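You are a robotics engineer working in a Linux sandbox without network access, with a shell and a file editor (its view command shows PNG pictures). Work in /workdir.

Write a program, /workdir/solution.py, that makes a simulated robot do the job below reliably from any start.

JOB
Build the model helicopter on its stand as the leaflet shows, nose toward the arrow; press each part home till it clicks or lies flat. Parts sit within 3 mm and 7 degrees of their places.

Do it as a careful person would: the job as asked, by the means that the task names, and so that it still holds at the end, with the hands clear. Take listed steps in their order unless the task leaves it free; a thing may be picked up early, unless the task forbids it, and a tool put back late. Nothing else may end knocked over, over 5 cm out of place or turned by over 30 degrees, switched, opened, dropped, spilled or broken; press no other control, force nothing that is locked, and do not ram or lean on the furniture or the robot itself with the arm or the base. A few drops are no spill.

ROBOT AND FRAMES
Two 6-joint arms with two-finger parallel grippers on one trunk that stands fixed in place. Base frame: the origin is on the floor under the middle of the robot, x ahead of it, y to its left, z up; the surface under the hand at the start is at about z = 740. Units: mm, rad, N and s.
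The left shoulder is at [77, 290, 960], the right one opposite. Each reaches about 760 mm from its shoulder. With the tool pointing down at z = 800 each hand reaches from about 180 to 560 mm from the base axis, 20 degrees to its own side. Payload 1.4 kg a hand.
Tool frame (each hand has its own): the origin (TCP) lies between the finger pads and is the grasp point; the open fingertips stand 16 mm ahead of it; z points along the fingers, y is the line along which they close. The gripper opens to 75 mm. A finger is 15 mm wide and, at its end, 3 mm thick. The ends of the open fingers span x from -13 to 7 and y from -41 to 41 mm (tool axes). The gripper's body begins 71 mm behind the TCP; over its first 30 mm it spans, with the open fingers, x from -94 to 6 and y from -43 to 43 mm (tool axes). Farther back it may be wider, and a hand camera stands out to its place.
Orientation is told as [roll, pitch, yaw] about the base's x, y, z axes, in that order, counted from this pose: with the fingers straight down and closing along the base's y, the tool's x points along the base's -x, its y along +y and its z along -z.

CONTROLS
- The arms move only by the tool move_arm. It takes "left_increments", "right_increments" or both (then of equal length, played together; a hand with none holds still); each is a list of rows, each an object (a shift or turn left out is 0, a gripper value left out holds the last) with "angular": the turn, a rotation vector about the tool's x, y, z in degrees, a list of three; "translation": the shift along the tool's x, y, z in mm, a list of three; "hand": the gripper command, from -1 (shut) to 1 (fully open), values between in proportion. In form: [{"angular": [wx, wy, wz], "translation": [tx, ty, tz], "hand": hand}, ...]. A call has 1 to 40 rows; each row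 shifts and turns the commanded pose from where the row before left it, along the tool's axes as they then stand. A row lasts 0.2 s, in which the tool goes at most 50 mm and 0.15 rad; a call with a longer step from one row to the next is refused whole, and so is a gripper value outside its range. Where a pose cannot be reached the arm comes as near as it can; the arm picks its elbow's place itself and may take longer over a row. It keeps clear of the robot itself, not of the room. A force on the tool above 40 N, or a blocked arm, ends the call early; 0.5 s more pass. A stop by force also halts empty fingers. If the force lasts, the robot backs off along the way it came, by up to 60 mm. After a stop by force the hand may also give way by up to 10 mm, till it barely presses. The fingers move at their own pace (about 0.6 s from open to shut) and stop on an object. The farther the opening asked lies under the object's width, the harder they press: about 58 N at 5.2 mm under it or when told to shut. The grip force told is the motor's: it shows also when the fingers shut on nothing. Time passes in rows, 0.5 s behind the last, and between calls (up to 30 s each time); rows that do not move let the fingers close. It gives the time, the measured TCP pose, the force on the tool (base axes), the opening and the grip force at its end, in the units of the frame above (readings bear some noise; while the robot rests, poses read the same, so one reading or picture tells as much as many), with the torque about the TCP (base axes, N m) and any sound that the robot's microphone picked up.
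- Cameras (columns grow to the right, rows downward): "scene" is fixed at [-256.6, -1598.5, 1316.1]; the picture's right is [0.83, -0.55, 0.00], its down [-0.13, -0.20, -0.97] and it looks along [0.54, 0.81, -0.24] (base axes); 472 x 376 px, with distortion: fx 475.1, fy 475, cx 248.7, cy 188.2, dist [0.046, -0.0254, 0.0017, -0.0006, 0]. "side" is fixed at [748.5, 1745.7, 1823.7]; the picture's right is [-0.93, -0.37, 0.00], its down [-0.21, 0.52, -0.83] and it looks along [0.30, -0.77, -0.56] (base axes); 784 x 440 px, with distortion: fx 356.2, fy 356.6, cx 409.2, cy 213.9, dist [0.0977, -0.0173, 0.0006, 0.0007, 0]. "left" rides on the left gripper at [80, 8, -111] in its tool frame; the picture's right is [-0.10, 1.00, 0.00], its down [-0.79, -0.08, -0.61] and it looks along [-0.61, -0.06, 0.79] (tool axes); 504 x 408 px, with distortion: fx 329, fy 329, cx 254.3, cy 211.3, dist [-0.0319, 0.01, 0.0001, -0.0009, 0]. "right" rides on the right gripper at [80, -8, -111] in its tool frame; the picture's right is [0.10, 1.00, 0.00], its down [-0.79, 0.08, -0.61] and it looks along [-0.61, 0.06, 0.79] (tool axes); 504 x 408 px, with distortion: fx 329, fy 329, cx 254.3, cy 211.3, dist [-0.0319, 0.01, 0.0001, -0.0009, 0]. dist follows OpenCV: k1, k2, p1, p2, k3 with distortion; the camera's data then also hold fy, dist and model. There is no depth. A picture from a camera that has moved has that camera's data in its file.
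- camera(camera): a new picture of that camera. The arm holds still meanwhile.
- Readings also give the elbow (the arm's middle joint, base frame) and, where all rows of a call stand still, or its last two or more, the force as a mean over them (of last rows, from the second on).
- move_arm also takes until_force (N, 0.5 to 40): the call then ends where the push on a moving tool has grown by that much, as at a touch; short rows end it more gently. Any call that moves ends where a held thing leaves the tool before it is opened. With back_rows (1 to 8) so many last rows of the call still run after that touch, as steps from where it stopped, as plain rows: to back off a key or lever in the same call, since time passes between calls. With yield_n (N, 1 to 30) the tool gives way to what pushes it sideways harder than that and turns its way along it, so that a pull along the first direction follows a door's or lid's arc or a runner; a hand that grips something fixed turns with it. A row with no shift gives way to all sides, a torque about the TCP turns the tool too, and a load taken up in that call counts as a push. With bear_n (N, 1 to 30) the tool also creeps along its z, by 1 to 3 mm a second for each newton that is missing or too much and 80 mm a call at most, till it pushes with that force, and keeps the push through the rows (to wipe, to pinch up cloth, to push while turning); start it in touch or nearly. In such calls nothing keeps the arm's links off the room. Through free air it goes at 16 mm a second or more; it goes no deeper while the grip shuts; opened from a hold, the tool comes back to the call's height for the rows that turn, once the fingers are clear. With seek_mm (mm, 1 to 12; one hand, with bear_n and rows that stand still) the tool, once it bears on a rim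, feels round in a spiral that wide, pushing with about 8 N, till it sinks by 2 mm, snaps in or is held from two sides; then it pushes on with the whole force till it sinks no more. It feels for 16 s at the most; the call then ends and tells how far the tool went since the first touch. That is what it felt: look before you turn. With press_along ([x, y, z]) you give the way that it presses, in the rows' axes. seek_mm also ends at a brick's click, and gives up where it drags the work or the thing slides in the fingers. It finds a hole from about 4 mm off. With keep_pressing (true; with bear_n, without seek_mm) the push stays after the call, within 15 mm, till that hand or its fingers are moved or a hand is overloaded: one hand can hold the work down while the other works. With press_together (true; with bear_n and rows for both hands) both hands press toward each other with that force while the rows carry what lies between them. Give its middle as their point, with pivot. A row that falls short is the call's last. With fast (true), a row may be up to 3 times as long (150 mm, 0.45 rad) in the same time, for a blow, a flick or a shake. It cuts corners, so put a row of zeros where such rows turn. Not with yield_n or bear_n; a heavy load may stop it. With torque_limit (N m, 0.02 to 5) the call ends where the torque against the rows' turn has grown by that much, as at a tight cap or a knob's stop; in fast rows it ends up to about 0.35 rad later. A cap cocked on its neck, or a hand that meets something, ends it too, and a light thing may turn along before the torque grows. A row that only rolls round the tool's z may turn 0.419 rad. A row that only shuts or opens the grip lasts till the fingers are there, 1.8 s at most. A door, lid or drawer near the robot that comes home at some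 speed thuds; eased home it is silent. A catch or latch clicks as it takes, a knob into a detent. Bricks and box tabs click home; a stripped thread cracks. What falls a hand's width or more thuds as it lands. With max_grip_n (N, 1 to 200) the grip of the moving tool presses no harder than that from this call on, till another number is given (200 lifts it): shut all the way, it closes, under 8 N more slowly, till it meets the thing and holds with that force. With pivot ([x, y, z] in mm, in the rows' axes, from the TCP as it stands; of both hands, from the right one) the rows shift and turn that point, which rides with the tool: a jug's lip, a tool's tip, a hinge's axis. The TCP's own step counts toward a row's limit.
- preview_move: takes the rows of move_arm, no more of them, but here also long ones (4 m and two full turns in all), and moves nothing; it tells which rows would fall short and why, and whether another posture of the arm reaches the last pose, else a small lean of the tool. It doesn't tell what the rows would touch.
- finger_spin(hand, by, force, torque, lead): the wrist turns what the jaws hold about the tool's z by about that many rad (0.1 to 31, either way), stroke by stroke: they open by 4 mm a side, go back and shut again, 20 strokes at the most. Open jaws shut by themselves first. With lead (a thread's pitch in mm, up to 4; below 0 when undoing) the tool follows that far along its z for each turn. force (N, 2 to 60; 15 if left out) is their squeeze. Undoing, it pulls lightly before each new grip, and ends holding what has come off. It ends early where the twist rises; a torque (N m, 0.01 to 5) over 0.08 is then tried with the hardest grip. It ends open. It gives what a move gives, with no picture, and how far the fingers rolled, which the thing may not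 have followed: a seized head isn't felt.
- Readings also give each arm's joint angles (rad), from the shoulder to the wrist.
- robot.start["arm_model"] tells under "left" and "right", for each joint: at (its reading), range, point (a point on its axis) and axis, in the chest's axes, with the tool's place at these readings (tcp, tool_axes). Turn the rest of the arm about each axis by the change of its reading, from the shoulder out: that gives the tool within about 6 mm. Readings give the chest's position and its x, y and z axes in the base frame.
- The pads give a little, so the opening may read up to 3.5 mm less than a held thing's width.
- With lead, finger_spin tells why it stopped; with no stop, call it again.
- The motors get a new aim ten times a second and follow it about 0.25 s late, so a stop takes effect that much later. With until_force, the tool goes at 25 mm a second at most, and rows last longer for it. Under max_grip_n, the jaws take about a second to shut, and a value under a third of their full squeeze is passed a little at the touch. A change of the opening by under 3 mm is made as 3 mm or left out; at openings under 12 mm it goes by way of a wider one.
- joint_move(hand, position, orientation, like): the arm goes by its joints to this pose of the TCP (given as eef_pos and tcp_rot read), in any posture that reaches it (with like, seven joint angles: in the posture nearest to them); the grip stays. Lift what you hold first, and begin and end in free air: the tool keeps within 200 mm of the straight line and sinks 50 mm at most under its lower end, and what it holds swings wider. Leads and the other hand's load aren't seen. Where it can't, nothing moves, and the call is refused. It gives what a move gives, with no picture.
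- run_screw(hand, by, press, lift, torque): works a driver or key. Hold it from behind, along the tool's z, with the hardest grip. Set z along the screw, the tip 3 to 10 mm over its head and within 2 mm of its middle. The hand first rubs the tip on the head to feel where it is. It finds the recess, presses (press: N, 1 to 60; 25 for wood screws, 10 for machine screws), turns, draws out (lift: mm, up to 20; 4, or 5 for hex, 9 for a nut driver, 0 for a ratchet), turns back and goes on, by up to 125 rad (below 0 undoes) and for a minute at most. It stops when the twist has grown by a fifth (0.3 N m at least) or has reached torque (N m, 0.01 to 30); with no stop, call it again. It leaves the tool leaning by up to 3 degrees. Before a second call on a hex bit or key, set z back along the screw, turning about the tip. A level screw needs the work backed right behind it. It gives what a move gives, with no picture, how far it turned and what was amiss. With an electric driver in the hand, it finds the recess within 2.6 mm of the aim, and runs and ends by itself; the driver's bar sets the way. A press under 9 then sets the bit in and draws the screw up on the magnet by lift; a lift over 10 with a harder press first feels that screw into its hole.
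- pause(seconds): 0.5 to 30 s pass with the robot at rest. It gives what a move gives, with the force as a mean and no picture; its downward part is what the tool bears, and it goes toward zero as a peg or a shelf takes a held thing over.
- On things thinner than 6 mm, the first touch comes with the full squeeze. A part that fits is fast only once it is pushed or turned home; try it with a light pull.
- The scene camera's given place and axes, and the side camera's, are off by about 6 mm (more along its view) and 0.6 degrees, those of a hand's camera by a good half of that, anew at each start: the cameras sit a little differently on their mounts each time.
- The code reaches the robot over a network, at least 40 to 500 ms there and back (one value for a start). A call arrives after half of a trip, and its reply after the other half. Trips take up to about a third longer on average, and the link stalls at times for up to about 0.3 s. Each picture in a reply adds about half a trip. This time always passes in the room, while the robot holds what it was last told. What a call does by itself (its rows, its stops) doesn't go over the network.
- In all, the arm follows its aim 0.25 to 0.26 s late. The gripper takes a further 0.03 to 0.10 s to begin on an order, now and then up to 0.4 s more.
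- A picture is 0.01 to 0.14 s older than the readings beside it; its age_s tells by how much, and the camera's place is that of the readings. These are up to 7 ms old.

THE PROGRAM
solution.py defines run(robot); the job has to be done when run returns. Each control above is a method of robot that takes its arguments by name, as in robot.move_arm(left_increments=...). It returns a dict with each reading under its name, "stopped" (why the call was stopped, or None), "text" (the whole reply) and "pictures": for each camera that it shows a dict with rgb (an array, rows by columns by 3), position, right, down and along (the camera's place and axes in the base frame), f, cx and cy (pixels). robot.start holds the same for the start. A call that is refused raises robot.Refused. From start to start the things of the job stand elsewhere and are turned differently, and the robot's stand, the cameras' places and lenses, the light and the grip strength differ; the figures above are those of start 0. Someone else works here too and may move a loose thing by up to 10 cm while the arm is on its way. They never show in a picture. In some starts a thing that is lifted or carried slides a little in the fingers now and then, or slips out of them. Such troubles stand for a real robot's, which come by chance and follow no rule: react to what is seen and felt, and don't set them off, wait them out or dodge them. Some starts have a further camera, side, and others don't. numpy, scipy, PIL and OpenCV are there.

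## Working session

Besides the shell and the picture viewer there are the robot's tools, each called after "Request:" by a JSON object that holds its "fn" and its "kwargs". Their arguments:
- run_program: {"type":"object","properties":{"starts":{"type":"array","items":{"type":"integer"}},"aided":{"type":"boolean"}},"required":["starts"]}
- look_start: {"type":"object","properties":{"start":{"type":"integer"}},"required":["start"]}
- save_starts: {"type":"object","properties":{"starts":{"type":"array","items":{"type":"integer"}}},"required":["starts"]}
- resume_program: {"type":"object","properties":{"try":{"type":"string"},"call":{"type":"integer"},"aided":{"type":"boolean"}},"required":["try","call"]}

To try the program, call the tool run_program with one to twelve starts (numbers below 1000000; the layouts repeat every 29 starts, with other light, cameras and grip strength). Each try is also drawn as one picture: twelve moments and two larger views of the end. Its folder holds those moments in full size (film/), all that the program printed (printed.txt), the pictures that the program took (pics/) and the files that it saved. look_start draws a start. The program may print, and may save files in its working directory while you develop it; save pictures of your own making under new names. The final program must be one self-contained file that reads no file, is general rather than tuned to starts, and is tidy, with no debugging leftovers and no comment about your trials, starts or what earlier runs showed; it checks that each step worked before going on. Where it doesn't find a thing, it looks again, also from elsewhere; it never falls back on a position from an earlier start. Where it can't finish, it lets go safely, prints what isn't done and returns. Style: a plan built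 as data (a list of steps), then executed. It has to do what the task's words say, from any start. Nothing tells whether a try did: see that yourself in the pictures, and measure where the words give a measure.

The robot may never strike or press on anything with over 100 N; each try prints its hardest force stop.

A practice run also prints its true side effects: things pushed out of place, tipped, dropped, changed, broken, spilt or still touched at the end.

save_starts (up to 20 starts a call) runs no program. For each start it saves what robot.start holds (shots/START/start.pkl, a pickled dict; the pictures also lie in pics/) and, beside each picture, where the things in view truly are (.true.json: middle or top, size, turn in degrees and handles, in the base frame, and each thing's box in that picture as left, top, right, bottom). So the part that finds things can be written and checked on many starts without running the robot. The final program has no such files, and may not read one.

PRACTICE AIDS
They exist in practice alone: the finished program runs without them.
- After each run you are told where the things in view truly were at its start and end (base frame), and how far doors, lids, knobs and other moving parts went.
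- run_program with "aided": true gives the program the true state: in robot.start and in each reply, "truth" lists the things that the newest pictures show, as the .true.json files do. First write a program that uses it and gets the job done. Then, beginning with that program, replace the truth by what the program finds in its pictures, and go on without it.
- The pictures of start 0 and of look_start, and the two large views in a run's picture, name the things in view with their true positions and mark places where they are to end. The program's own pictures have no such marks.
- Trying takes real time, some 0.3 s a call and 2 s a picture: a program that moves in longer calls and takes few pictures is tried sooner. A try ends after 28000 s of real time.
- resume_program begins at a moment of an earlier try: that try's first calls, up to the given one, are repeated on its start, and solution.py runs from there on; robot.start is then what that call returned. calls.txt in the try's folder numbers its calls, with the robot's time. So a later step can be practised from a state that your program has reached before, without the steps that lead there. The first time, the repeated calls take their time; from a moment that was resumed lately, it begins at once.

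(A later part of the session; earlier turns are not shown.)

```bash
cd /workdir && cat src/i_hand.py src/j_job.py
```

```text
from h_sight import *
# ---------------------------------------------------------------- moving a hand

PARKED = np.array([-0.7, -0.3, 2.0, 1.3, np.pi / 2, 0])
GRIP_FORCE = 40


class Trouble(Exception):
    """A move did not go as planned."""


class Hand:
    def __init__(self, robot, side, world):
        self.robot, self.side, self.world, self.cal = robot, side, world, world.cal
        self.held, self.parked, self.sounds = None, False, ""
        self.table = table_colour([robot.start["pictures"][side]["rgb"]])
        self.note(robot.start)

    def note(self, reply):
        side = self.side
        R = Rotation.from_euler("xyz", reply[side + "_tcp_rot"]).as_matrix() @ FINGERS_DOWN
        self.reading = pose(R, reply[side + "_eef_pos"])
        self.q, self.opening = backward(side, self.reading)[0], max(0.0, reply[side + "_gripper_width"])
        self.force = np.array(reply.get(side + "_mean force", reply[side + "_contact_force"]))
        self.stopped = reply.get("stopped")
        CLOCK[0] = reply["time"]  # DEV
        for line in reply["text"].split("\n"):  # DEV
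            if line and not line.startswith(("left", "right", "time", "chest", "stopped in row")) or "stopped in" in line and "as much as" not in line: log("   >", line[:260])  # DEV

    @property
    def T(self):
        return self.cal.tool(self.side, self.q)

    def play(self, rows, **options):
        for first in range(0, len(rows), 40):
            self.note(self.robot.move_arm(**{self.side + "_increments": rows[first:first + 40]}, **options))
            if self.stopped:
                return

    def follow(self, postures, pace=45.0, **options):
        """Goes in straight lines through the poses of these joint readings, by so many mm a row."""
        rows, last = [], self.reading
        for goal in (forward(self.side, q) for q in postures):
            way, start = untwist(inv(last) @ goal), last
            count = int(max(norm(way[3:]) / pace, norm(way[:3]) / (0.0031 * pace))) + 1
            for i in range(count):
                step = untwist(inv(last) @ start @ twist(way * (i + 1) / count))
                rows.append({"angular": (step[:3] / DEG).tolist(), "translation": step[3:].tolist()})
                last = last @ twist(step)
        self.parked = False
        self.play(rows, **options)

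    def posture(self, T):
        return np.clip(self.cal.reading(self.side, T)[0], JOINT_LOW, JOINT_HIGH)

    def line(self, T, pace=12.0, **options):
        self.follow([self.posture(T)], pace, **options)

    def miss(self, T):
        return (T - self.T)[:3, 3]

    def home_in(self, T, across, upright):
        """Corrects for the joints' give until the tool is this near to a pose."""
        for _ in range(5):
            miss = self.miss(T)
            if norm(miss[:2]) < across and abs(miss[2]) < upright and norm(untwist(inv(self.T) @ T)[:3]) < 0.8 * DEG:
                break
            self.line(lifted(T, -0.4 * miss[2]))

    def bodies(self, q, opening):
        T = self.cal.tool(self.side, q)
        return [(gripper(round(opening)), T)] + ([(self.held.kind.shape, T @ inv(self.held.grip))] if self.held else [])

    def outline(self, q, opening):
        return np.vstack([move(T, shape.vertices) for shape, T in self.bodies(q, opening)])

    def raised(self, q, height, inward):
        """A posture like q with everything above a height, drawn toward the shoulder by a share of the rise."""
        T, rise = forward(self.side, q), max(0, height - self.outline(q, self.opening)[:, 2].min())
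        back = unit((shoulder(self.side) - T[:3, 3]) * (1, 1, 0))
        q = backward(self.side, shift(*(rise * (UP + inward * back))) @ T)[0] if rise else q
        return np.clip(q, JOINT_LOW + (0.02, 0.02, 0.12, 0.02, 0.02, 0.02), JOINT_HIGH - 0.02)

    def route(self, goal, opening):
        """Postures from here to a goal by the lowest way that keeps clear of everything."""
        def gap(q):
            return min(self.world.gap(shape, T, 22) for shape, T in self.bodies(q, opening))

        ends = [(forward(self.side, q)[:3, 3], gap(q), self.outline(q, opening)[:, 2].min()) for q in (self.q, goal)]
        crowding = max(self.world.crowding(self.outline(q, opening)) for q in (self.q, goal))
        best = np.inf, []
        for height, inward in product(np.arange(self.world.safe_height, TABLE + 260, 35), (0.1, 0.6, 1.3)):
            corners = [self.q, self.raised(self.q, height, inward), self.raised(goal, height, inward), goal]
            legs = [np.linspace(a, b, int(np.abs((b - a) * (1.6, 1.6, 1.3, 1, 1, 1)).max() / 0.075) + 2)[1:]
                    for a, b in zip(corners, corners[1:])]
            cost = (height - self.world.safe_height) / 400
            for q in np.vstack(legs):
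                points, place = self.outline(q, opening), forward(self.side, q)[:3, 3]
                wanted = min([22] + [there + 0.15 * norm(place - end) - 1.5 for end, there, _ in ends])
                floor = min([self.world.safe_height - 12] + [low + 0.4 * norm((place - end)[:2]) - 4 for end, _, low in ends])
                cost += (max(0, wanted - gap(q)) / 3) ** 2 + (max(0, floor - points[:, 2].min()) / 10) ** 2
                cost += 0.2 * max(0, self.world.crowding(points) - crowding)
                if cost > best[0]:
                    break
            best = min(best, (cost, list(np.vstack(legs))), key=lambda option: option[0])
            if best[0] < 0.1 + (height - self.world.safe_height) / 400:
                break
        if best[0] > 1: log("route cost", best[0])  # DEV
        return best[1]

    def travel(self, T, opening=None):
        goal = self.posture(T)
        if opening is not None and opening < self.opening - 3:
            self.open(opening)
        near = norm(self.miss(T)) < 12 and np.abs(goal - self.q).max() < 0.15
        self.follow([goal] if near else self.route(goal, self.opening))
        if self.stopped:
            raise Trouble("the %s hand met something on its way" % self.side)
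        if opening is not None and opening > self.opening + 3:
            self.open(opening)
        if norm(self.miss(T)) > 5:
            self.line(T)

    def park(self):
        if not self.parked:
            self.travel(self.cal.tool(self.side, PARKED))
            self.parked = True

    def open(self, width):
        self.play([{"hand": float(np.clip(width / 37.5 - 1, -1, 1))}])

    def shut(self):
        self.play([{"hand": -1.0}], max_grip_n=GRIP_FORCE)

    def picture(self):
        """A picture from the hand at rest."""
        for _ in range(4):
            data = self.robot.camera(camera=self.side)["pictures"][self.side]
            picture = Picture(data, self.side, self.opening, self.table, self.held)
            if norm(forward(self.side, picture.q)[:3, 3] - self.reading[:3, 3]) < 0.6:
                break
            log("moving", norm(forward(self.side, picture.q)[:3, 3] - self.reading[:3, 3]))  # DEV
            self.note(self.robot.pause(seconds=0.5))
        picture.number = len(SHOTS); SHOTS.append(dict(data=data, side=self.side, opening=self.opening, table=self.table, time=CLOCK[0]))  # DEV
        return picture

    def bear(self, force, rows=4, **options):
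        """Presses straight down with a force, which stays on until it is eased."""
        self.play([{}] * rows, bear_n=force, press_along=(-self.T[2, :3]).tolist(), **options)
SHOTS = []  # DEV
from i_hand import *
# ---------------------------------------------------------------- the job

# Tool poses from which the left hand overlooks its half of the table: x, y, z, heading and lean; the right one mirrors them.
OVERLOOKS = [(240, 130, 980, 0, 0), (390, 110, 970, 0, 0), (490, 110, 950, -10, 12), (490, 400, 950, 10, 12),
             (390, 430, 970, 0, 0), (240, 440, 980, 0, 0)]
SEARCH_ORDER = [[FRAME], [GEAR], [CANOPY], [UPPER_ROTOR], [LOWER_ROTOR], [BLOCK, BLOCK_WITH_SHAFT], [SHAFT], [TAIL],
                [BATTERY], [FLYBAR], [MOTOR], [MOTOR], [RECEIVER], [SWASHPLATE], [SPACER]]


class Builder:
    def __init__(self, robot):
        self.robot, self.world = robot, World()
        self.cal, self.sight = self.world.cal, Sight(self.world)
        self.hands = {side: Hand(robot, side, self.world) for side in SIDE}

    def use(self, side):
        """One hand at work, with the other out of its way."""
        for hand in self.hands.values():
            if hand.side != side:
                hand.park()
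        return self.hands[side]

    def holder(self):
        return next((hand for hand in self.hands.values() if hand.held), None)

    # ---- looking round

    def overlook(self, hand, places):
        pictures, s = [], SIDE[hand.side]
        for x, y, z, heading, lean in places:
            hand.travel(pose(rz(s * heading * DEG) @ ry(-lean * DEG) @ FINGERS_DOWN, (x, s * y, z)), 75)
            pictures.append(hand.picture())
        return pictures

    def viewpoints(self, hand, point, distances):
        """Postures from which the hand's camera has a point in plain view, with the gripper clear of the table."""
        mount, toward = self.cal.mount(hand.side), point - shoulder(hand.side)
        sight = mount[:3, :3] @ (0, -0.25, 0.97)
        tools = []
        for heading, lean, distance in product(np.arange(-100, 101, 20), (-25, -10, 5, 20, 35), distances):
            R = rz(np.arctan2(toward[1], toward[0]) + heading * DEG) @ ry(-lean * DEG) @ FINGERS_DOWN
            tools.append(pose(R, point - R @ (mount[:3, 3] + distance * sight)))
        tools = np.array(tools)
        postures, room = self.cal.reading(hand.side, tools)
        points = hull_points(tools, 75.0)
        good = (room > 0.1) & (points[..., 2].min(1) > self.world.safe_height - 5) & (self.world.crowding(points) < 0.3)
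        good &= (points[..., 0] < 640 + 0.6 * (points[..., 2] - TABLE)).all(1)
        return list(postures[good])

    def calibrate(self, hand, stand):
        """Looks at the stand from postures that differ as much as they can."""
        postures = self.viewpoints(hand, stand.T[:3, 3], (260, 320))
        chosen = [postures[len(postures) // 2]]
        while len(chosen) < 6:
            chosen.append(max(postures, key=lambda q: norm(np.array(chosen) - q).min()))
        for q, opening in zip(sorted(chosen, key=lambda q: q[5]), (75, 50, 26, 12, 50, 75)):
            hand.travel(self.cal.tool(hand.side, q), opening)
            picture = hand.picture()
            self.sight.learn_mount(picture)
            self.sight.measure(picture, stand)

    def survey(self):
        pictures, stand = [], None
        for side in SIDE:
            hand = self.use(side)
            own = self.overlook(hand, OVERLOOKS[::-1])
            hand.table = table_colour([picture.rgb for picture in own])
            for picture in own:
                picture.table = hand.table
            self.sight.learn_mount(own[0])
            stand = stand or self.sight.find([STAND], own[-3:])
            self.calibrate(hand, stand)
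            pictures += own
        self.world.built[STAND], stand.seated = stand, True
        for kinds in SEARCH_ORDER:
            if kinds != [SHAFT] or not self.world.loose(SHAFT):
                self.sight.find(kinds, pictures)
        self.sight.map_ground(pictures)
        self.world.safe_height = TABLE + 65

    def confirm(self, hand, part):
        """Whether a loose part is where it was thought to be; if not, it is looked for nearby."""
        picture, before = hand.picture(), part.T
        if self.sight.measure(picture, part):
            return norm(part.kind.offset(before, part.T)[3:]) < 8
        log("not there")  # DEV
        self.world.things.remove(part)
        self.sight.find([part.kind], [picture], before[:3, 3], 130)
        return False

    def search(self, kind):
        for side in SIDE:
            if self.sight.find([kind], self.overlook(self.use(side), OVERLOOKS)):
                return
        raise Trouble("the %s is nowhere to be seen" % kind.name)

    # ---- handling

    def approach(self, side, part, tool):
        """Goes over a tool pose at a part and looks; gives how the part's place was corrected, or None."""
        hand, before, above = self.use(side), part.T, lifted(tool, HOVER)
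        hand.travel(above, next((w for w in (75, 55, 40) if self.world.gap(gripper(w), above, 7) >= 7), 25))
        return part.kind.nearest(part.T, before) @ inv(before) if self.confirm(hand, part) else None

    def swing(self, part, swing):
        hand, correction = self.hands[swing.side], self.approach(swing.side, part, swing.tool)
        if correction is not None:
            hand.open(0)
            hand.line(lifted(correction @ swing.tool, 2), until_force=8)
            hand.home_in(correction @ swing.tool, 2, 1.5)
            hand.line(correction @ swing.end, 8, until_force=12)
            log("swung", hand.miss(correction @ swing.end), hand.stopped)  # DEV
            hand.line(lifted(hand.T, HOVER))
            self.world.things.remove(part)
            hand.open(75)
            self.sight.find([part.kind], [hand.picture()], part.T[:3, 3], 100)

    def take(self, part, pick):
        hand, correction = self.hands[pick.side], self.approach(pick.side, part, pick.tool)
        if correction is None:
            return
        tool = correction @ pick.tool
        hand.open(pick.opening)
        hand.home_in(lifted(tool, HOVER), 1.5, 6)
        hand.line(tool, until_force=10)
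        log("down", hand.miss(tool), hand.stopped, hand.force)  # DEV
        hand.home_in(tool, 1.2, 1.2)
        hand.shut()
        log("shut", hand.miss(tool), "width", hand.opening, pick.width, hand.force)  # DEV
        picture = hand.picture()
        part.T = correction @ pick.part
        if not self.sight.measure_grip(picture, part, pick, hand):
            hand.open(pick.opening)
        else:
            self.world.things.remove(part)
        hand.line(lifted(hand.T, HOVER))

    def leave(self, pick):
        hand = self.hands[pick.side]
        hand.travel(lifted(pick.tool, 20))
        if not self.check_grip(hand, hand.picture()):
            return
        kind, tool = hand.held.kind, pick.part @ hand.held.grip
        hand.line(lifted(tool, 6))
        hand.line(lifted(tool, -5), 2, until_force=4)
        log("set down", hand.miss(tool), hand.stopped, hand.force)  # DEV
        hand.open(hand.opening + TAKE_MARGIN)
        hand.held, part = None, Thing(kind, pick.part)
        self.world.things.append(part)
        hand.line(lifted(hand.T, HOVER))
        self.confirm(hand, part)

    def check_grip(self, hand, picture):
        """Whether the part still sits in the hand about as it did."""
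        before = hand.held.grip
        if hand.opening < hand.held.width - 4.5:
            log("lost")  # DEV
            hand.held = None
            return False
        self.sight.follow_grip(picture, hand.held)
        change = hand.held.kind.offset(inv(before), inv(hand.held.grip))
        log("in hand", change[:3] / DEG, change[3:], "q", hand.held.quality)  # DEV
        return norm(change[:3]) < 6 * DEG and norm(change[3:]) < 4

    def seat(self, step, pick):
        hand, world = self.hands[pick.side], self.world
        hand.travel(lifted(pick.tool, step.entry + 6))
        picture = hand.picture()
        if not self.check_grip(hand, picture):
            return False
        seat = step.kind.nearest(self.sight.locate(picture, world.built[step.host]) @ step.seat, pick.part)
        tool = seat @ hand.held.grip
        hand.line(lifted(tool, step.entry + 3))
        hand.home_in(lifted(tool, step.entry + 3), 0.6, 2)
        log("above", -hand.miss(tool))  # DEV
        hand.line(lifted(tool, -3), 2, until_force=5)
        log("touch", -hand.miss(tool), hand.stopped and 1, hand.force)  # DEV
        picture = hand.picture()
        self.check_grip(hand, picture)
        log("seen", untwist(inv(step.kind.nearest(self.sight.locate(picture, world.built[step.host]) @ step.seat, seat)) @ hand.T @ inv(hand.held.grip)) / ([DEG] * 3 + [1] * 3))  # DEV
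        if -hand.miss(tool)[2] > step.entry - 2.5:
            hand.bear(12, seek_mm=3)
            log("seek", -hand.miss(tool), hand.stopped, hand.force)  # DEV
        for force in (10, 18, 28):
            hand.bear(force, 6)
            log("press", force, -hand.miss(tool), hand.stopped, hand.force)  # DEV
        hand.bear(2, 6)
        log("eased", -hand.miss(tool), hand.force)  # DEV
        hand.open(hand.opening + LEAVE_MARGIN)
        hand.held = None
        hand.line(lifted(hand.T, step.entry + 15))
        world.build(step)
        hand.open(60)
        picture = hand.picture()
        host = self.sight.locate(picture, world.built[step.host])
        log("RESULT", step.kind.name, step.kind.offset(host @ step.seat, self.sight.locate(picture, world.built[step.kind], 3)) / ([DEG] * 3 + [1] * 3))  # DEV
        return True

    # ---- the steps

    def act(self, step, part, moves):
        """Makes the first of the moves; tells whether that seated the part."""
        log(step.kind.name, describe(moves))  # DEV
        if not moves:
            raise Trouble("no way was found to bring the %s to its place" % step.kind.name)
        if isinstance(moves[0], Swing):
            self.swing(part, moves[0])
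        elif part:
            self.take(part, moves[0])
        elif moves[0].station.seat:
            return self.seat(step, moves[0])
        else:
            self.leave(moves[0])
        return False

    def do(self, step):
        for _ in range(14):
            if self.holder():
                part, (_, moves) = None, Planner(self.world, step, held=self.holder().held).solve()
            else:
                if not self.world.loose(step.kind):
                    self.search(step.kind)
                part, (_, moves) = min(((part, Planner(self.world, step, part).solve()) for part in self.world.loose(step.kind)),
                                       key=lambda way: way[1][0])
            if self.act(step, part, moves):
                return
        raise Trouble("the %s would not go into its place" % step.kind.name)


def describe(moves):  # DEV
    lean = lambda T: '%+d' % (np.degrees(np.arccos(-T[2, 2])) * (-1 if T[2, 0] > 0 else 1)) + ('/t%d' % np.degrees(np.arcsin(T[2, 1])) if abs(T[2, 1]) > .05 else '')  # DEV
    return ' '.join('SW:' + a.side[0] + lean(a.tool) if isinstance(a, Swing) else a.side[0] + lean(a.tool) + ('s%d' % (a.skew / DEG) if a.skew else '') + 'w%d' % a.width for a in moves)  # DEV


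def run(robot):
    builder = Builder(robot)
    try:
        builder.survey()
        for step in PLAN[:STEPS]:
            builder.do(step)
    except Trouble as trouble:
        print("Not done:", trouble)
    except Exception:  # DEV
        import traceback; traceback.print_exc(file=__import__("sys").stdout)  # DEV
    pickle.dump((SHOTS, EVENTS), open("log.pkl", "wb")); log("cpu", time.process_time())  # DEV
STEPS = 6  # DEV
```

Request:
{"fn": "run_program", "kwargs": {"starts": [0,2]}}

```text
start 0: the program ran to its end; ended at 634 s after 494 calls; force stops 0; side effects: none; picture: runs/014_start0/film.png
truly, at the start (base frame, mm): building stand middle [475.0, -10.0, 749.0], turned -90.0 degrees; flight battery middle [559.0, 420.0, 749.0], turned -98.0 degrees; swashplate middle [281.0, -204.0, 746.0], turned 137.0 degrees; lower rotor middle [628.0, 119.0, 747.0], turned -93.0 degrees; rotor spacer middle [568.0, 37.0, 749.0], turned -140.0 degrees; upper rotor middle [649.0, -174.0, 747.0], turned -93.0 degrees; landing gear middle [357.0, 197.0, 757.0], turned 132.0 degrees; helicopter frame middle [526.0, 211.0, 758.0], turned -80.0 degrees; motor middle [346.0, -267.0, 749.0], turned 82.0 degrees; motor middle [475.0, -350.0, 749.0], turned 86.0 degrees; main shaft middle [566.0, -383.0, 756.0], turned 164.0 degrees; receiver middle [551.0, -151.0, 749.0], turned 91.0 degrees; tail boom middle [410.0, -190.0, 757.0], turned 169.0 degrees; canopy middle [473.0, 423.0, 761.0], turned 73.0 degrees; flybar middle [346.0, -20.0, 749.0], turned 119.0 degrees; shaft block middle [572.0, -280.0, 755.0], turned -90.0 degrees
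truly, at the end (base frame, mm): building stand middle [504.0, 129.0, 749.0], turned -65.0 degrees; flight battery middle [478.0, 57.0, 767.0], turned -89.0 degrees; swashplate middle [281.0, -204.0, 746.0], turned 137.0 degrees; lower rotor middle [640.0, 252.0, 747.0], turned -98.0 degrees; rotor spacer middle [588.0, 45.0, 749.0], turned -146.0 degrees; upper rotor middle [654.0, -176.0, 747.0], turned -114.0 degrees; landing gear middle [504.0, 129.0, 769.0], turned 115.0 degrees; helicopter frame middle [476.0, 1.0, 758.0], turned -66.0 degrees; motor middle [650.0, -130.0, 749.0], turned -59.0 degrees; motor middle [487.0, -18.0, 775.0], turned -76.0 degrees; main shaft middle [566.0, -383.0, 756.0], turned 164.0 degrees; receiver middle [463.0, -66.0, 751.0], turned -2.0 degrees; tail boom middle [410.0, -190.0, 757.0], turned 169.0 degrees; canopy middle [473.0, 423.0, 761.0], turned 73.0 degrees; flybar middle [346.0, -20.0, 749.0], turned 119.0 degrees; shaft block middle [572.0, -280.0, 755.0], turned -90.0 degrees
4.8] [-1.9 -0.3 13.1]
  506 moving 0.78
  507 moving 0.88
  508 moving 0.8
  509 moving 0.85
  510    locate frame [ 0.  -0.2  0.8 -2.4  1.2  0.6] q 0.19 316
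  510    locate receiver [-0.1  0.1  0.7  4.2 -8.  -1.2] q 0.2 76
  510 RESULT receiver [ -0.1   0.4  -0.1   6.5 -10.2  -2.1]
  510 battery l+0w23 l+0w23
  526 moving 0.81
  527 moving 0.81
  528 moving 0.82
  530 moving 0.7
  534 down [-0.6  0.6 -1.7] None [-1.4 -0.2  0.1]
  540 shut [ 2.  -0.2  1.7] width 23.2 23 [-0.4  0.  -0.3]
  540 moving 0.82
  541 moving 0.82
  542 moving 0.83
  543 moving 0.8
  544 grip [ 0.4 -0.1  0.1  2.6  0.1  2.7] q 0.75 77
  546 battery l+0w23
  551 moving 0.77
  552 moving 0.7
  554 moving 0.81
  555 moving 0.81
  556 in hand [ 0.1  6.  -0.9] [-3.3  0.1  4. ] q 0.8
  556 battery l+6w23 l+0w23 l+0w23
  562 moving 0.65
  563 in hand [-0.  -0.4  0.2] [ 0.3 -0.  -0. ] q 0.79
  565 set down [ 1.3 -0.3 -4.8] stopped in row 3 (left hand): the force on the tool changed by as much as was asked; the commanded pose now lies on the row's line, as far along as the tool got [ 0.2 -0.5  0.4]
  567 battery l+0w23 l+0w23
  574 down [-1.1  1.9 -0.5] None [0.1 0.4 0.6]
  577 shut [-0.7  1.  -0.6] width 23.2 23 [ 0.6 -0.5  0.3]
  577 moving 0.74
  578 grip [ 0.  -0.   0.1 -0.9 -0.1 -0.3] q 0.77 81
  579 battery l+0w23
  585 moving 0.72
  586 moving 1.03
  587 moving 1.03
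  588 moving 1.03
  589 in hand [ 0.   6.9 -1. ] [-2.5 -0.1  2.9] q 0.82
  589 battery l+6w23
  591 moving 0.69
  592 moving 0.73
  593 moving 0.72
  594 moving 0.68
  596 in hand [-0.  -0.2  0.1] [-0.   0.   0.1] q 0.77
  596    locate frame [-0.   0.2 -0.5  2.2 -1.8  0.8] q 0.2 298
  596 above [-0.3  0.4  7. ]
  598 touch [ 2.2 -0.7  4.7] None [ 1.3 -0.7  0.8]
  598 in hand [-0.  -0.   0.2] [ 0.  -0.  -0.1] q 0.75
  598    locate frame [-0.   0.1  2.3  0.9 -3.2  0.3] q 0.2 310
  598 seen [ 0.5 -0.2 -2.6  2.4  7.   5.3]
  618    > the left tool went since the first touch: [0.5, -0.1, -0.7]
  618 seek [  3.  -0. -28.] None [-1.4 -0.2  7.7]
  620 press 10 [  3.1   0.1 -27.9] None [-1.1 -0.6 10.1]
  622 press 18 [  3.4  -1.5 -31.5] None [-3.   0.3 13.7]
  624 press 28 [  3.6  -1.8 -32.8] None [-4.2  1.9 20. ]
  626 eased [  3.7  -1.6 -30.9] [-3.5  0.4 14.1]
  629 moving 0.89
  630 moving 0.86
  631 moving 0.89
  632 moving 0.82
  634    locate frame [-0.1  0.3 -0.1 -0.3  1.   1.1] q 0.22 303
  634    locate battery [ 0.4 -0.3 -0.9 -2.2  1.5 -2.1] q 0.46 64
  634 RESULT battery [ 0.5 -0.5 -0.8 -1.9  0.5 -3.5]
  634 cpu 75.27

start 2: the program ran to its end; ended at 358 s after 259 calls; force stops 0; side effects: none; picture: runs/014_start2/film.png
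truly, at the start (base frame, mm): building stand middle [385.0, 79.0, 749.0], turned 47.0 degrees; flight battery middle [394.0, 509.0, 749.0], turned -70.0 degrees; swashplate middle [280.0, -193.0, 746.0], turned 14.0 degrees; lower rotor middle [627.0, 175.0, 747.0], turned -90.0 degrees; rotor spacer middle [511.0, 20.0, 749.0], turned -97.0 degrees; upper rotor middle [644.0, -117.0, 747.0], turned -92.0 degrees; landing gear middle [314.0, 279.0, 757.0], turned -175.0 degrees; helicopter frame middle [549.0, 238.0, 758.0], turned -100.0 degrees; motor middle [458.0, -68.0, 749.0], turned -64.0 degrees; motor middle [588.0, -37.0, 749.0], turned 139.0 degrees; main shaft middle [533.0, -238.0, 756.0], turned -3.0 degrees; receiver middle [314.0, -302.0, 749.0], turned 97.0 degrees; tail boom middle [569.0, -326.0, 757.0], turned -26.0 degrees; canopy middle [569.0, 514.0, 761.0], turned 110.0 degrees; flybar middle [391.0, -136.0, 749.0], turned -5.0 degrees; shaft block middle [572.0, -230.0, 755.0], turned -90.0 degrees
truly, at the end (base frame, mm): building stand middle [385.0, 79.0, 749.0], turned 47.0 degrees; flight battery middle [394.0, 509.0, 749.0], turned -70.0 degrees; swashplate middle [280.0, -193.0, 746.0], turned 14.0 degrees; lower rotor middle [627.0, 175.0, 747.0], turned -90.0 degrees; rotor spacer middle [511.0, 20.0, 749.0], turned -97.0 degrees; upper rotor middle [644.0, -117.0, 747.0], turned -92.0 degrees; landing gear middle [385.0, 79.0, 769.0], turned -133.0 degrees; helicopter frame middle [553.0, 238.0, 758.0], turned -101.0 degrees; motor middle [458.0, -68.0, 749.0], turned -64.0 degrees; motor middle [588.0, -37.0, 749.0], turned 139.0 degrees; main shaft middle [533.0, -238.0, 756.0], turned -3.0 degrees; receiver middle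 [314.0, -302.0, 749.0], turned 97.0 degrees; tail boom middle [569.0, -326.0, 757.0], turned -26.0 degrees; canopy middle [569.0, 514.0, 761.0], turned 110.0 degrees; flybar middle [391.0, -136.0, 749.0], turned -5.0 degrees; helicopter leaflet middle [762.0, 306.0, 873.0], turned -90.0 degrees
 302 moving 0.68
  304    > head pan, tilt: [0.159, 1.068]
  304 in hand [ 0.1 -0.4  0. ] [0.1 0.1 0.3] q 0.72
  304    locate stand [-0.   0.   0.1  0.6 -0.5 -0.6] q 0.67 511
  304 seen [ 0.1 -0.3 -0.2 -0.1 -0.4  2.6]
  306    > head pan, tilt: [0.159, 1.068]
  306 press 10 [ 0.5 -0.7  1.5] None [-0.6  1.8  6.6]
  308    > head pan, tilt: [0.159, 1.068]
  308    > heard: snap
  308 press 18 [ 0.2 -0.   0.2] None [-1.3  2.8 14.1]
  310    > head pan, tilt: [0.159, 1.068]
  310 press 28 [0.2 0.3 0. ] None [-3.   3.6 22.2]
  312    > head pan, tilt: [0.159, 1.068]
  312 eased [0.5 0.3 0.4] [-2.6  2.7 13.2]
  313    > head pan, tilt: [0.159, 1.068]
  314    > head pan, tilt: [0.159, 1.068]
  316    > head pan, tilt: [0.159, 1.068]
  316 moving 0.77
  317    > head pan, tilt: [0.159, 1.068]
  317 moving 0.84
  319    > head pan, tilt: [0.159, 1.068]
  319 moving 0.74
  320    > head pan, tilt: [0.159, 1.068]
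  320 moving 0.81
  322    > head pan, tilt: [0.159, 1.068]
  322    locate stand [ 0.1  0.  -0.   0.4 -0.4 -0.6] q 0.62 500
  322    locate landing gear [-0.4 -0.  -0.1 -0.2 -0.3  0.6] q 0.72 532
  322 RESULT landing gear [-0.5 -0.  -0.1 -0.5  0.1  1.2]
  322 frame l+0w32 l+0w32
  331    > head pan, tilt: [0.159, 1.068]
  332    > head pan, tilt: [0.159, 1.068]
  333    > head pan, tilt: [0.159, 1.068]
  334    > head pan, tilt: [0.159, 1.068]
  334 moving 1.37
  336    > head pan, tilt: [0.159, 1.068]
  336 moving 1.0
  337    > head pan, tilt: [0.159, 1.068]
  337 moving 0.91
  339    > head pan, tilt: [0.159, 1.068]
  339 moving 0.91
  340    > head pan, tilt: [0.159, 1.068]
  342    > head pan, tilt: [0.159, 1.068]
  343    > head pan, tilt: [0.159, 1.068]
  345    > head pan, tilt: [0.159, 1.068]
  345 down [-1.  -0.1 -4.6] None [ 0.4 -0.7  0.9]
  346    > head pan, tilt: [0.159, 1.068]
  347    > head pan, tilt: [0.159, 1.068]
  347 shut [-0.4  0.7  0.5] width 31.4 32.0 [0.4 0.  0.2]
  347 moving 1.45
  349    > head pan, tilt: [0.159, 1.068]
  349 moving 1.01
  351    > head pan, tilt: [0.159, 1.068]
  351 moving 1.01
  352    > head pan, tilt: [0.159, 1.068]
  352 moving 1.01
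  354    > head pan, tilt: [0.159, 1.068]
  354 grip [ 0.1 -0.   0.  -0.3  0.   0.5] q 0.68 488
  355    > head pan, tilt: [0.159, 1.068]
  355 frame l+0w31
  358    > head pan, tilt: [0.159, 1.068]
  358    > stopped in row 4 (left hand): the held thing left the tool; the commanded pose is now the measured one
Not done: the left hand met something on its way
  358 cpu 63.44
```

```bash
cd /workdir && grep -v -e moving -e "head pan" runs/014_start0/printed.txt | cut -c1-220
```

```text
   27 find stand 0.61 0.55 [466.3 -14.5 740. ]
  139 find frame 0.55 0.24 0.21 0.28 [528.2 210.5 740. ]
  139 find landing gear 0.74 0.43 0.08 0.07 [360.8 198.7 739.9]
  139 find canopy 0.78 0.20 0.72 0.24 0.19 0.09 0.15 [474.7 424.4 740. ]
  139 find upper rotor 0.54 0.31 0.12 0.31 0.14 0.10 0.08 [ 653.7 -173.7  740. ]
  139 find lower rotor 0.72 0.72 0.48 0.43 0.43 0.16 0.16 [628.4 116.1 740. ]
  139 find shaft block 0.57 0.23 0.22 0.26 0.14 0.14 0.09 0.04 0.04 0.08 [ 572.5 -284.2  740. ]
  139 find main shaft 0.65 0.07 0.15 0.11 0.16 0.14 0.20 [ 607.4 -371.5  770.3]
  139 find tail boom 0.61 0.25 0.13 [ 457.  -226.3  748.8]
  139 find battery 0.79 0.15 0.20 0.65 0.81 [561.7 414.7 740. ]
  139 find flybar 0.57 0.09 0.08 0.08 0.09 0.06 0.10 [343.7 -23.9 740. ]
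  139 find motor 0.57 0.59 0.27 0.28 0.52 0.27 0.22 [ 465.4 -372.1  749.2]
  139 find motor 0.58 0.27 0.27 0.22 0.21 0.06 [ 335.1 -287.3  749.2]
  139 find receiver 0.64 0.32 0.35 0.64 0.33 [ 544.2 -158.8  740. ]
  139 find swashplate 0.61 [ 275.4 -206.7  740. ]
  139 find spacer 0.68 [566.3  29.6 740. ]
  139 landing gear l+14w29 l+14w29
  188 down [ 0.2  0.1 -0.3] None [-1.8  1.3  0.8]
  189 shut [ 1.1 -0.6  0.8] width 29.3 29.6 [-0.5  0.3  0.6]
  189 grip [ 0.   0.3  0.2  2.1 -0.   1. ] q 0.78 452
  191 landing gear l+14w29
  198 in hand [-0.1 -0.2 -0. ] [ 0.1 -0.   0.1] q 0.8
  198    locate stand [ 0.3 -0.1 -0.   1.  -0.4  0.4] q 0.81 399
  199 above [0.1 0.3 8.3]
  201 touch [-0.2 -0.2  2.7] None [1.3 0.3 1.6]
  206 in hand [-0.  -0.3  0. ] [0.1 0.  0.2] q 0.8
  206    locate stand [ 0.2 -0.2 -0.1  0.4 -0.6  0.6] q 0.8 462
  206 seen [ 0.1 -0.3  0.1  0.9  0.   2.8]
  207 press 10 [-0.2 -0.5  1.7] None [0.9 0.2 6.8]
  209    > heard: snap
  209 press 18 [-0.7 -0.5 -0.2] None [ 0.7  0.7 12.1]
  211 press 28 [-0.9 -0.5 -1.9] None [-3.4  4.2 17.7]
  213 eased [-0.7 -0.1 -0.5] [-3.4  3.5 13.5]
  226    locate stand [ 0.3 -0.2 -0.1  0.5 -0.6  0.4] q 0.72 424
  226    locate landing gear [-0.1 -0.2  0.2 -0.2 -0.6  1.4] q 0.75 438
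  226 RESULT landing gear [-0.5  0.1  0.4 -0.6  0.1  1. ]
  226 frame l+14w13 l+14w13
  235 not there
  235 find frame 0.09 0.14 0.21 0.09 0.16 0.06 [545.9 206.6 740. ]
  257 find frame 0.51 0.39 0.18 0.48 0.22 [541.4 217.5 740. ]
  257 frame l+14w13 l+14w13
  272 down [-1.3 -0.8 -2. ] None [ 0.1 -0.6  1.9]
  274 shut [1.1 1.6 2.5] width 12.5 13.8 [1.  0.  0.6]
  279 grip [0.1 0.3 0.1 1.9 0.1 2.6] q 0.75 574
  280 frame l+14w12
  286 in hand [ 0.2 -0.2  0.2] [0.  0.  0.1] q 0.77
  286    locate landing gear [-0.2 -0.1  0.4  0.3  2.9  0.1] q 0.13 191
  291 above [0.1 0.6 9.9]
  292 touch [1.  0.7 8.9] 1 [-0.4  0.3 -0.2]
  292 in hand [ 0.  -0.   0.1] [-0.  -0.   0.1] q 0.77
  292    locate landing gear [-0.  -0.  -0.2 -0.9  1.1 -0.1] q 0.03 265
  292 seen [-0.2  0.2  0.7  0.3  2.8  9.1]
  298    > the left tool went since the first touch: [1.9, -3.7, -16.0]
  298    > stopped in row 4 (left hand): it sank and bears again, or is held from two sides; the commanded pose is now the measured one
  298 seek [  7.7  -7.1 -21. ] stopped in row 4 (left hand): it sank and bears again, or is held from two sides; the commanded pose is now the measured one [-1.2  0.5  4.2]
  300 press 10 [  8.4  -7.7 -22.9] None [0.1 0.1 5.7]
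  302 press 18 [  8.1  -8.1 -24.1] None [ 0.1 -0.6 12.4]
  303 press 28 [  8.1  -8.3 -25.5] None [-2.1  1.3 18.6]
  305 eased [  8.4  -7.8 -23.9] [-1.9  1.1 12.7]
  314    locate landing gear [ 0.1  0.2 -1.4  1.9 -2.6  0.2] q 0.1 256
  314    locate frame [-0.9 -0.6 -4.2  2.6 -6.9 -0.2] q 0.17 489
  314 RESULT frame [-1.  -0.8 -2.8  0.7 -4.4 -0.4]
  314 motor l+45w18 l-45w18
  329 down [ 1.   0.6 -4.2] None [-2.9  3.3  0.9]
  332 shut [ 0.5 -0.3  0.3] width 17.9 18.4 [-0.9  1.4  0.9]
  337 grip [ 0.1  0.1 -0.3  2.2  0.2  0.5] q 0.75 59
  338 motor l-45w17
  351 in hand [ 0.4 -0.5  0. ] [-0.2  0.2  0.9] q 0.86
  351    locate frame [-0.   0.1  0.2 -0.4  2.3 -0.2] q 0.16 558
  352 above [ 0.2 -0.3 11.6]
  355 touch [1.7 0.2 0.5] None [-1.   0.2  0.8]
  355 in hand [-0.1 -0.1 -0. ] [-0.2 -0.1 -0.4] q 0.78
  355    locate frame [ 0.1 -0.1 -0.9  0.2  1.4  0.1] q 0.16 537
  355 seen [-0.2 -0.2  0.1  1.1 -2.2 -0.1]
  357 press 10 [ 2.1  0.1 -6.5] None [-3.6  1.5  4.5]
  358 press 18 [ 3.2 -1.5 -4. ] None [-7.7  3.8 12.7]
  360 press 28 [ 5.9 -1.3 -2.1] None [-12.    6.6  20.6]
  362 eased [ 4.3 -1.4 -1.7] [-2.   3.8 13.8]
  371    locate frame [ 0.1 -0.1 -1.4  2.  -2.2  0.9] q 0.15 647
  371    locate motor [-0.1 -0.2 -0.1 -5.4 -0.9 -0.3] q 0.37 120
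  371 RESULT motor [-0.2 -0.1 -0.  -7.4  0.6 -1.1]
  371 motor r+40w18 r-50w18
  391 down [-0.2 -0.3 -1.6] None [-1.5 -0.1  0.6]
  393 shut [0.7 0.4 2.2] width 17.5 18.4 [1.  0.2 0. ]
  398 grip [ 0.9 -0.1  0.8  1.4  0.5  1.8] q 0.77 115
  399 motor r-49w17
  412 in hand [0.2 0.1 0. ] [-0.2  0.1 -0.3] q 0.73
  412    locate frame [-0.3  0.3 -1.5  0.3 -2.8  0.8] q 0.2 538
  417 above [ 0.5  0.7 12.5]
  419 touch [-0.4 -0.4 -1.3] None [-2.   0.2  0.3]
  424 in hand [ 0.  -0.3  0. ] [ 0.3 -0.1 -0.3] q 0.76
  424    locate frame [-0.  -0.3 -2.1  1.  -3.4 -0.9] q 0.2 522
  424 seen [-0.   0.2 -0.   0.2  0.8 -0.7]
  426 press 10 [  0.7   0.5 -26.5] None [-2.2 -0.2  1.2]
  428 press 18 [  8.5   7.7 -34.3] None [-3.6 -1.1  5.9]
  429 press 28 [ 14.3  13.4 -36.1] None [-7.8 -2.1 15.2]
  431 eased [ 14.   13.4 -33.7] [ 1.2 -0.1 11.2]
  440    locate frame [-0.   0.1  1.   1.   3.   0.4] q 0.18 597
  440    locate motor [ 1.3  0.1 -0.3 -1.8  5.7  0.2] q 0.34 122
  440 RESULT motor [ 1.3  0.  -0.  -2.8  2.2 -0.2]
  440 receiver r+0w21 r+0w21
  452 not there
  452 find receiver 0.30 0.13 0.10 [ 550.5 -155.5  740. ]
  452 receiver r+10w21 r+10w21
  468 down [-2.3  0.2 -6.5] None [ 5.1  2.3 -0.1]
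  471 shut [1.2 0.4 0.9] width 21.3 21.5 [-1.3 -0.5  0.3]
  476 grip [-0.2 -0.1 -0.   0.3 -0.   0.4] q 0.49 83
  477 receiver r+10w21
  485 in hand [-0.  -5.2 -0.2] [-0.8 -0.1  1.6] q 0.64
  485    locate frame [ 0.   0.2 -1.4  2.6  0.4 -1.4] q 0.15 445
  489 above [-0.   0.1  7.8]
  491 touch [1.4 1.3 0.1] None [0.2 0.  0.6]
  495 in hand [-0.   0.1  0. ] [-0.2 -0.1  0.1] q 0.56
  495    locate frame [-0.1 -0.3 -1.6 -1.2 -2.   0.3] q 0.14 324
  495 seen [-0.6 -0.6  0.2 -2.6 -4.2 -2.1]
  497 press 10 [  1.6   2.1 -25.5] None [-0.8 -0.8  0.9]
  499 press 18 [  1.9   3.1 -34.6] None [-1.8 -1.2  5.9]
  501 press 28 [  2.3   3.2 -36.8] None [-6.  -2.9 16.4]
  503 eased [  3.2   2.4 -34.8] [-1.9 -0.3 13.1]
  510    locate frame [ 0.  -0.2  0.8 -2.4  1.2  0.6] q 0.19 316
  510    locate receiver [-0.1  0.1  0.7  4.2 -8.  -1.2] q 0.2 76
  510 RESULT receiver [ -0.1   0.4  -0.1   6.5 -10.2  -2.1]
  510 battery l+0w23 l+0w23
  534 down [-0.6  0.6 -1.7] None [-1.4 -0.2  0.1]
  540 shut [ 2.  -0.2  1.7] width 23.2 23 [-0.4  0.  -0.3]
  544 grip [ 0.4 -0.1  0.1  2.6  0.1  2.7] q 0.75 77
  546 battery l+0w23
  556 in hand [ 0.1  6.  -0.9] [-3.3  0.1  4. ] q 0.8
  556 battery l+6w23 l+0w23 l+0w23
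  563 in hand [-0.  -0.4  0.2] [ 0.3 -0.  -0. ] q 0.79
  565 set down [ 1.3 -0.3 -4.8] stopped in row 3 (left hand): the force on the tool changed by as much as was asked; the commanded pose now lies on the row's line, as far along as the tool got [ 0.2 -0.5  0.4]
  567 battery l+0w23 l+0w23
  574 down [-1.1  1.9 -0.5] None [0.1 0.4 0.6]
  577 shut [-0.7  1.  -0.6] width 23.2 23 [ 0.6 -0.5  0.3]
  578 grip [ 0.  -0.   0.1 -0.9 -0.1 -0.3] q 0.77 81
  579 battery l+0w23
  589 in hand [ 0.   6.9 -1. ] [-2.5 -0.1  2.9] q 0.82
  589 battery l+6w23
  596 in hand [-0.  -0.2  0.1] [-0.   0.   0.1] q 0.77
  596    locate frame [-0.   0.2 -0.5  2.2 -1.8  0.8] q 0.2 298
  596 above [-0.3  0.4  7. ]
  598 touch [ 2.2 -0.7  4.7] None [ 1.3 -0.7  0.8]
  598 in hand [-0.  -0.   0.2] [ 0.  -0.  -0.1] q 0.75
  598    locate frame [-0.   0.1  2.3  0.9 -3.2  0.3] q 0.2 310
  598 seen [ 0.5 -0.2 -2.6  2.4  7.   5.3]
  618    > the left tool went since the first touch: [0.5, -0.1, -0.7]
  618 seek [  3.  -0. -28.] None [-1.4 -0.2  7.7]
  620 press 10 [  3.1   0.1 -27.9] None [-1.1 -0.6 10.1]
  622 press 18 [  3.4  -1.5 -31.5] None [-3.   0.3 13.7]
  624 press 28 [  3.6  -1.8 -32.8] None [-4.2  1.9 20. ]
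  626 eased [  3.7  -1.6 -30.9] [-3.5  0.4 14.1]
  634    locate frame [-0.1  0.3 -0.1 -0.3  1.   1.1] q 0.22 303
  634    locate battery [ 0.4 -0.3 -0.9 -2.2  1.5 -2.1] q 0.46 64
  634 RESULT battery [ 0.5 -0.5 -0.8 -1.9  0.5 -3.5]
  634 cpu 75.27
```

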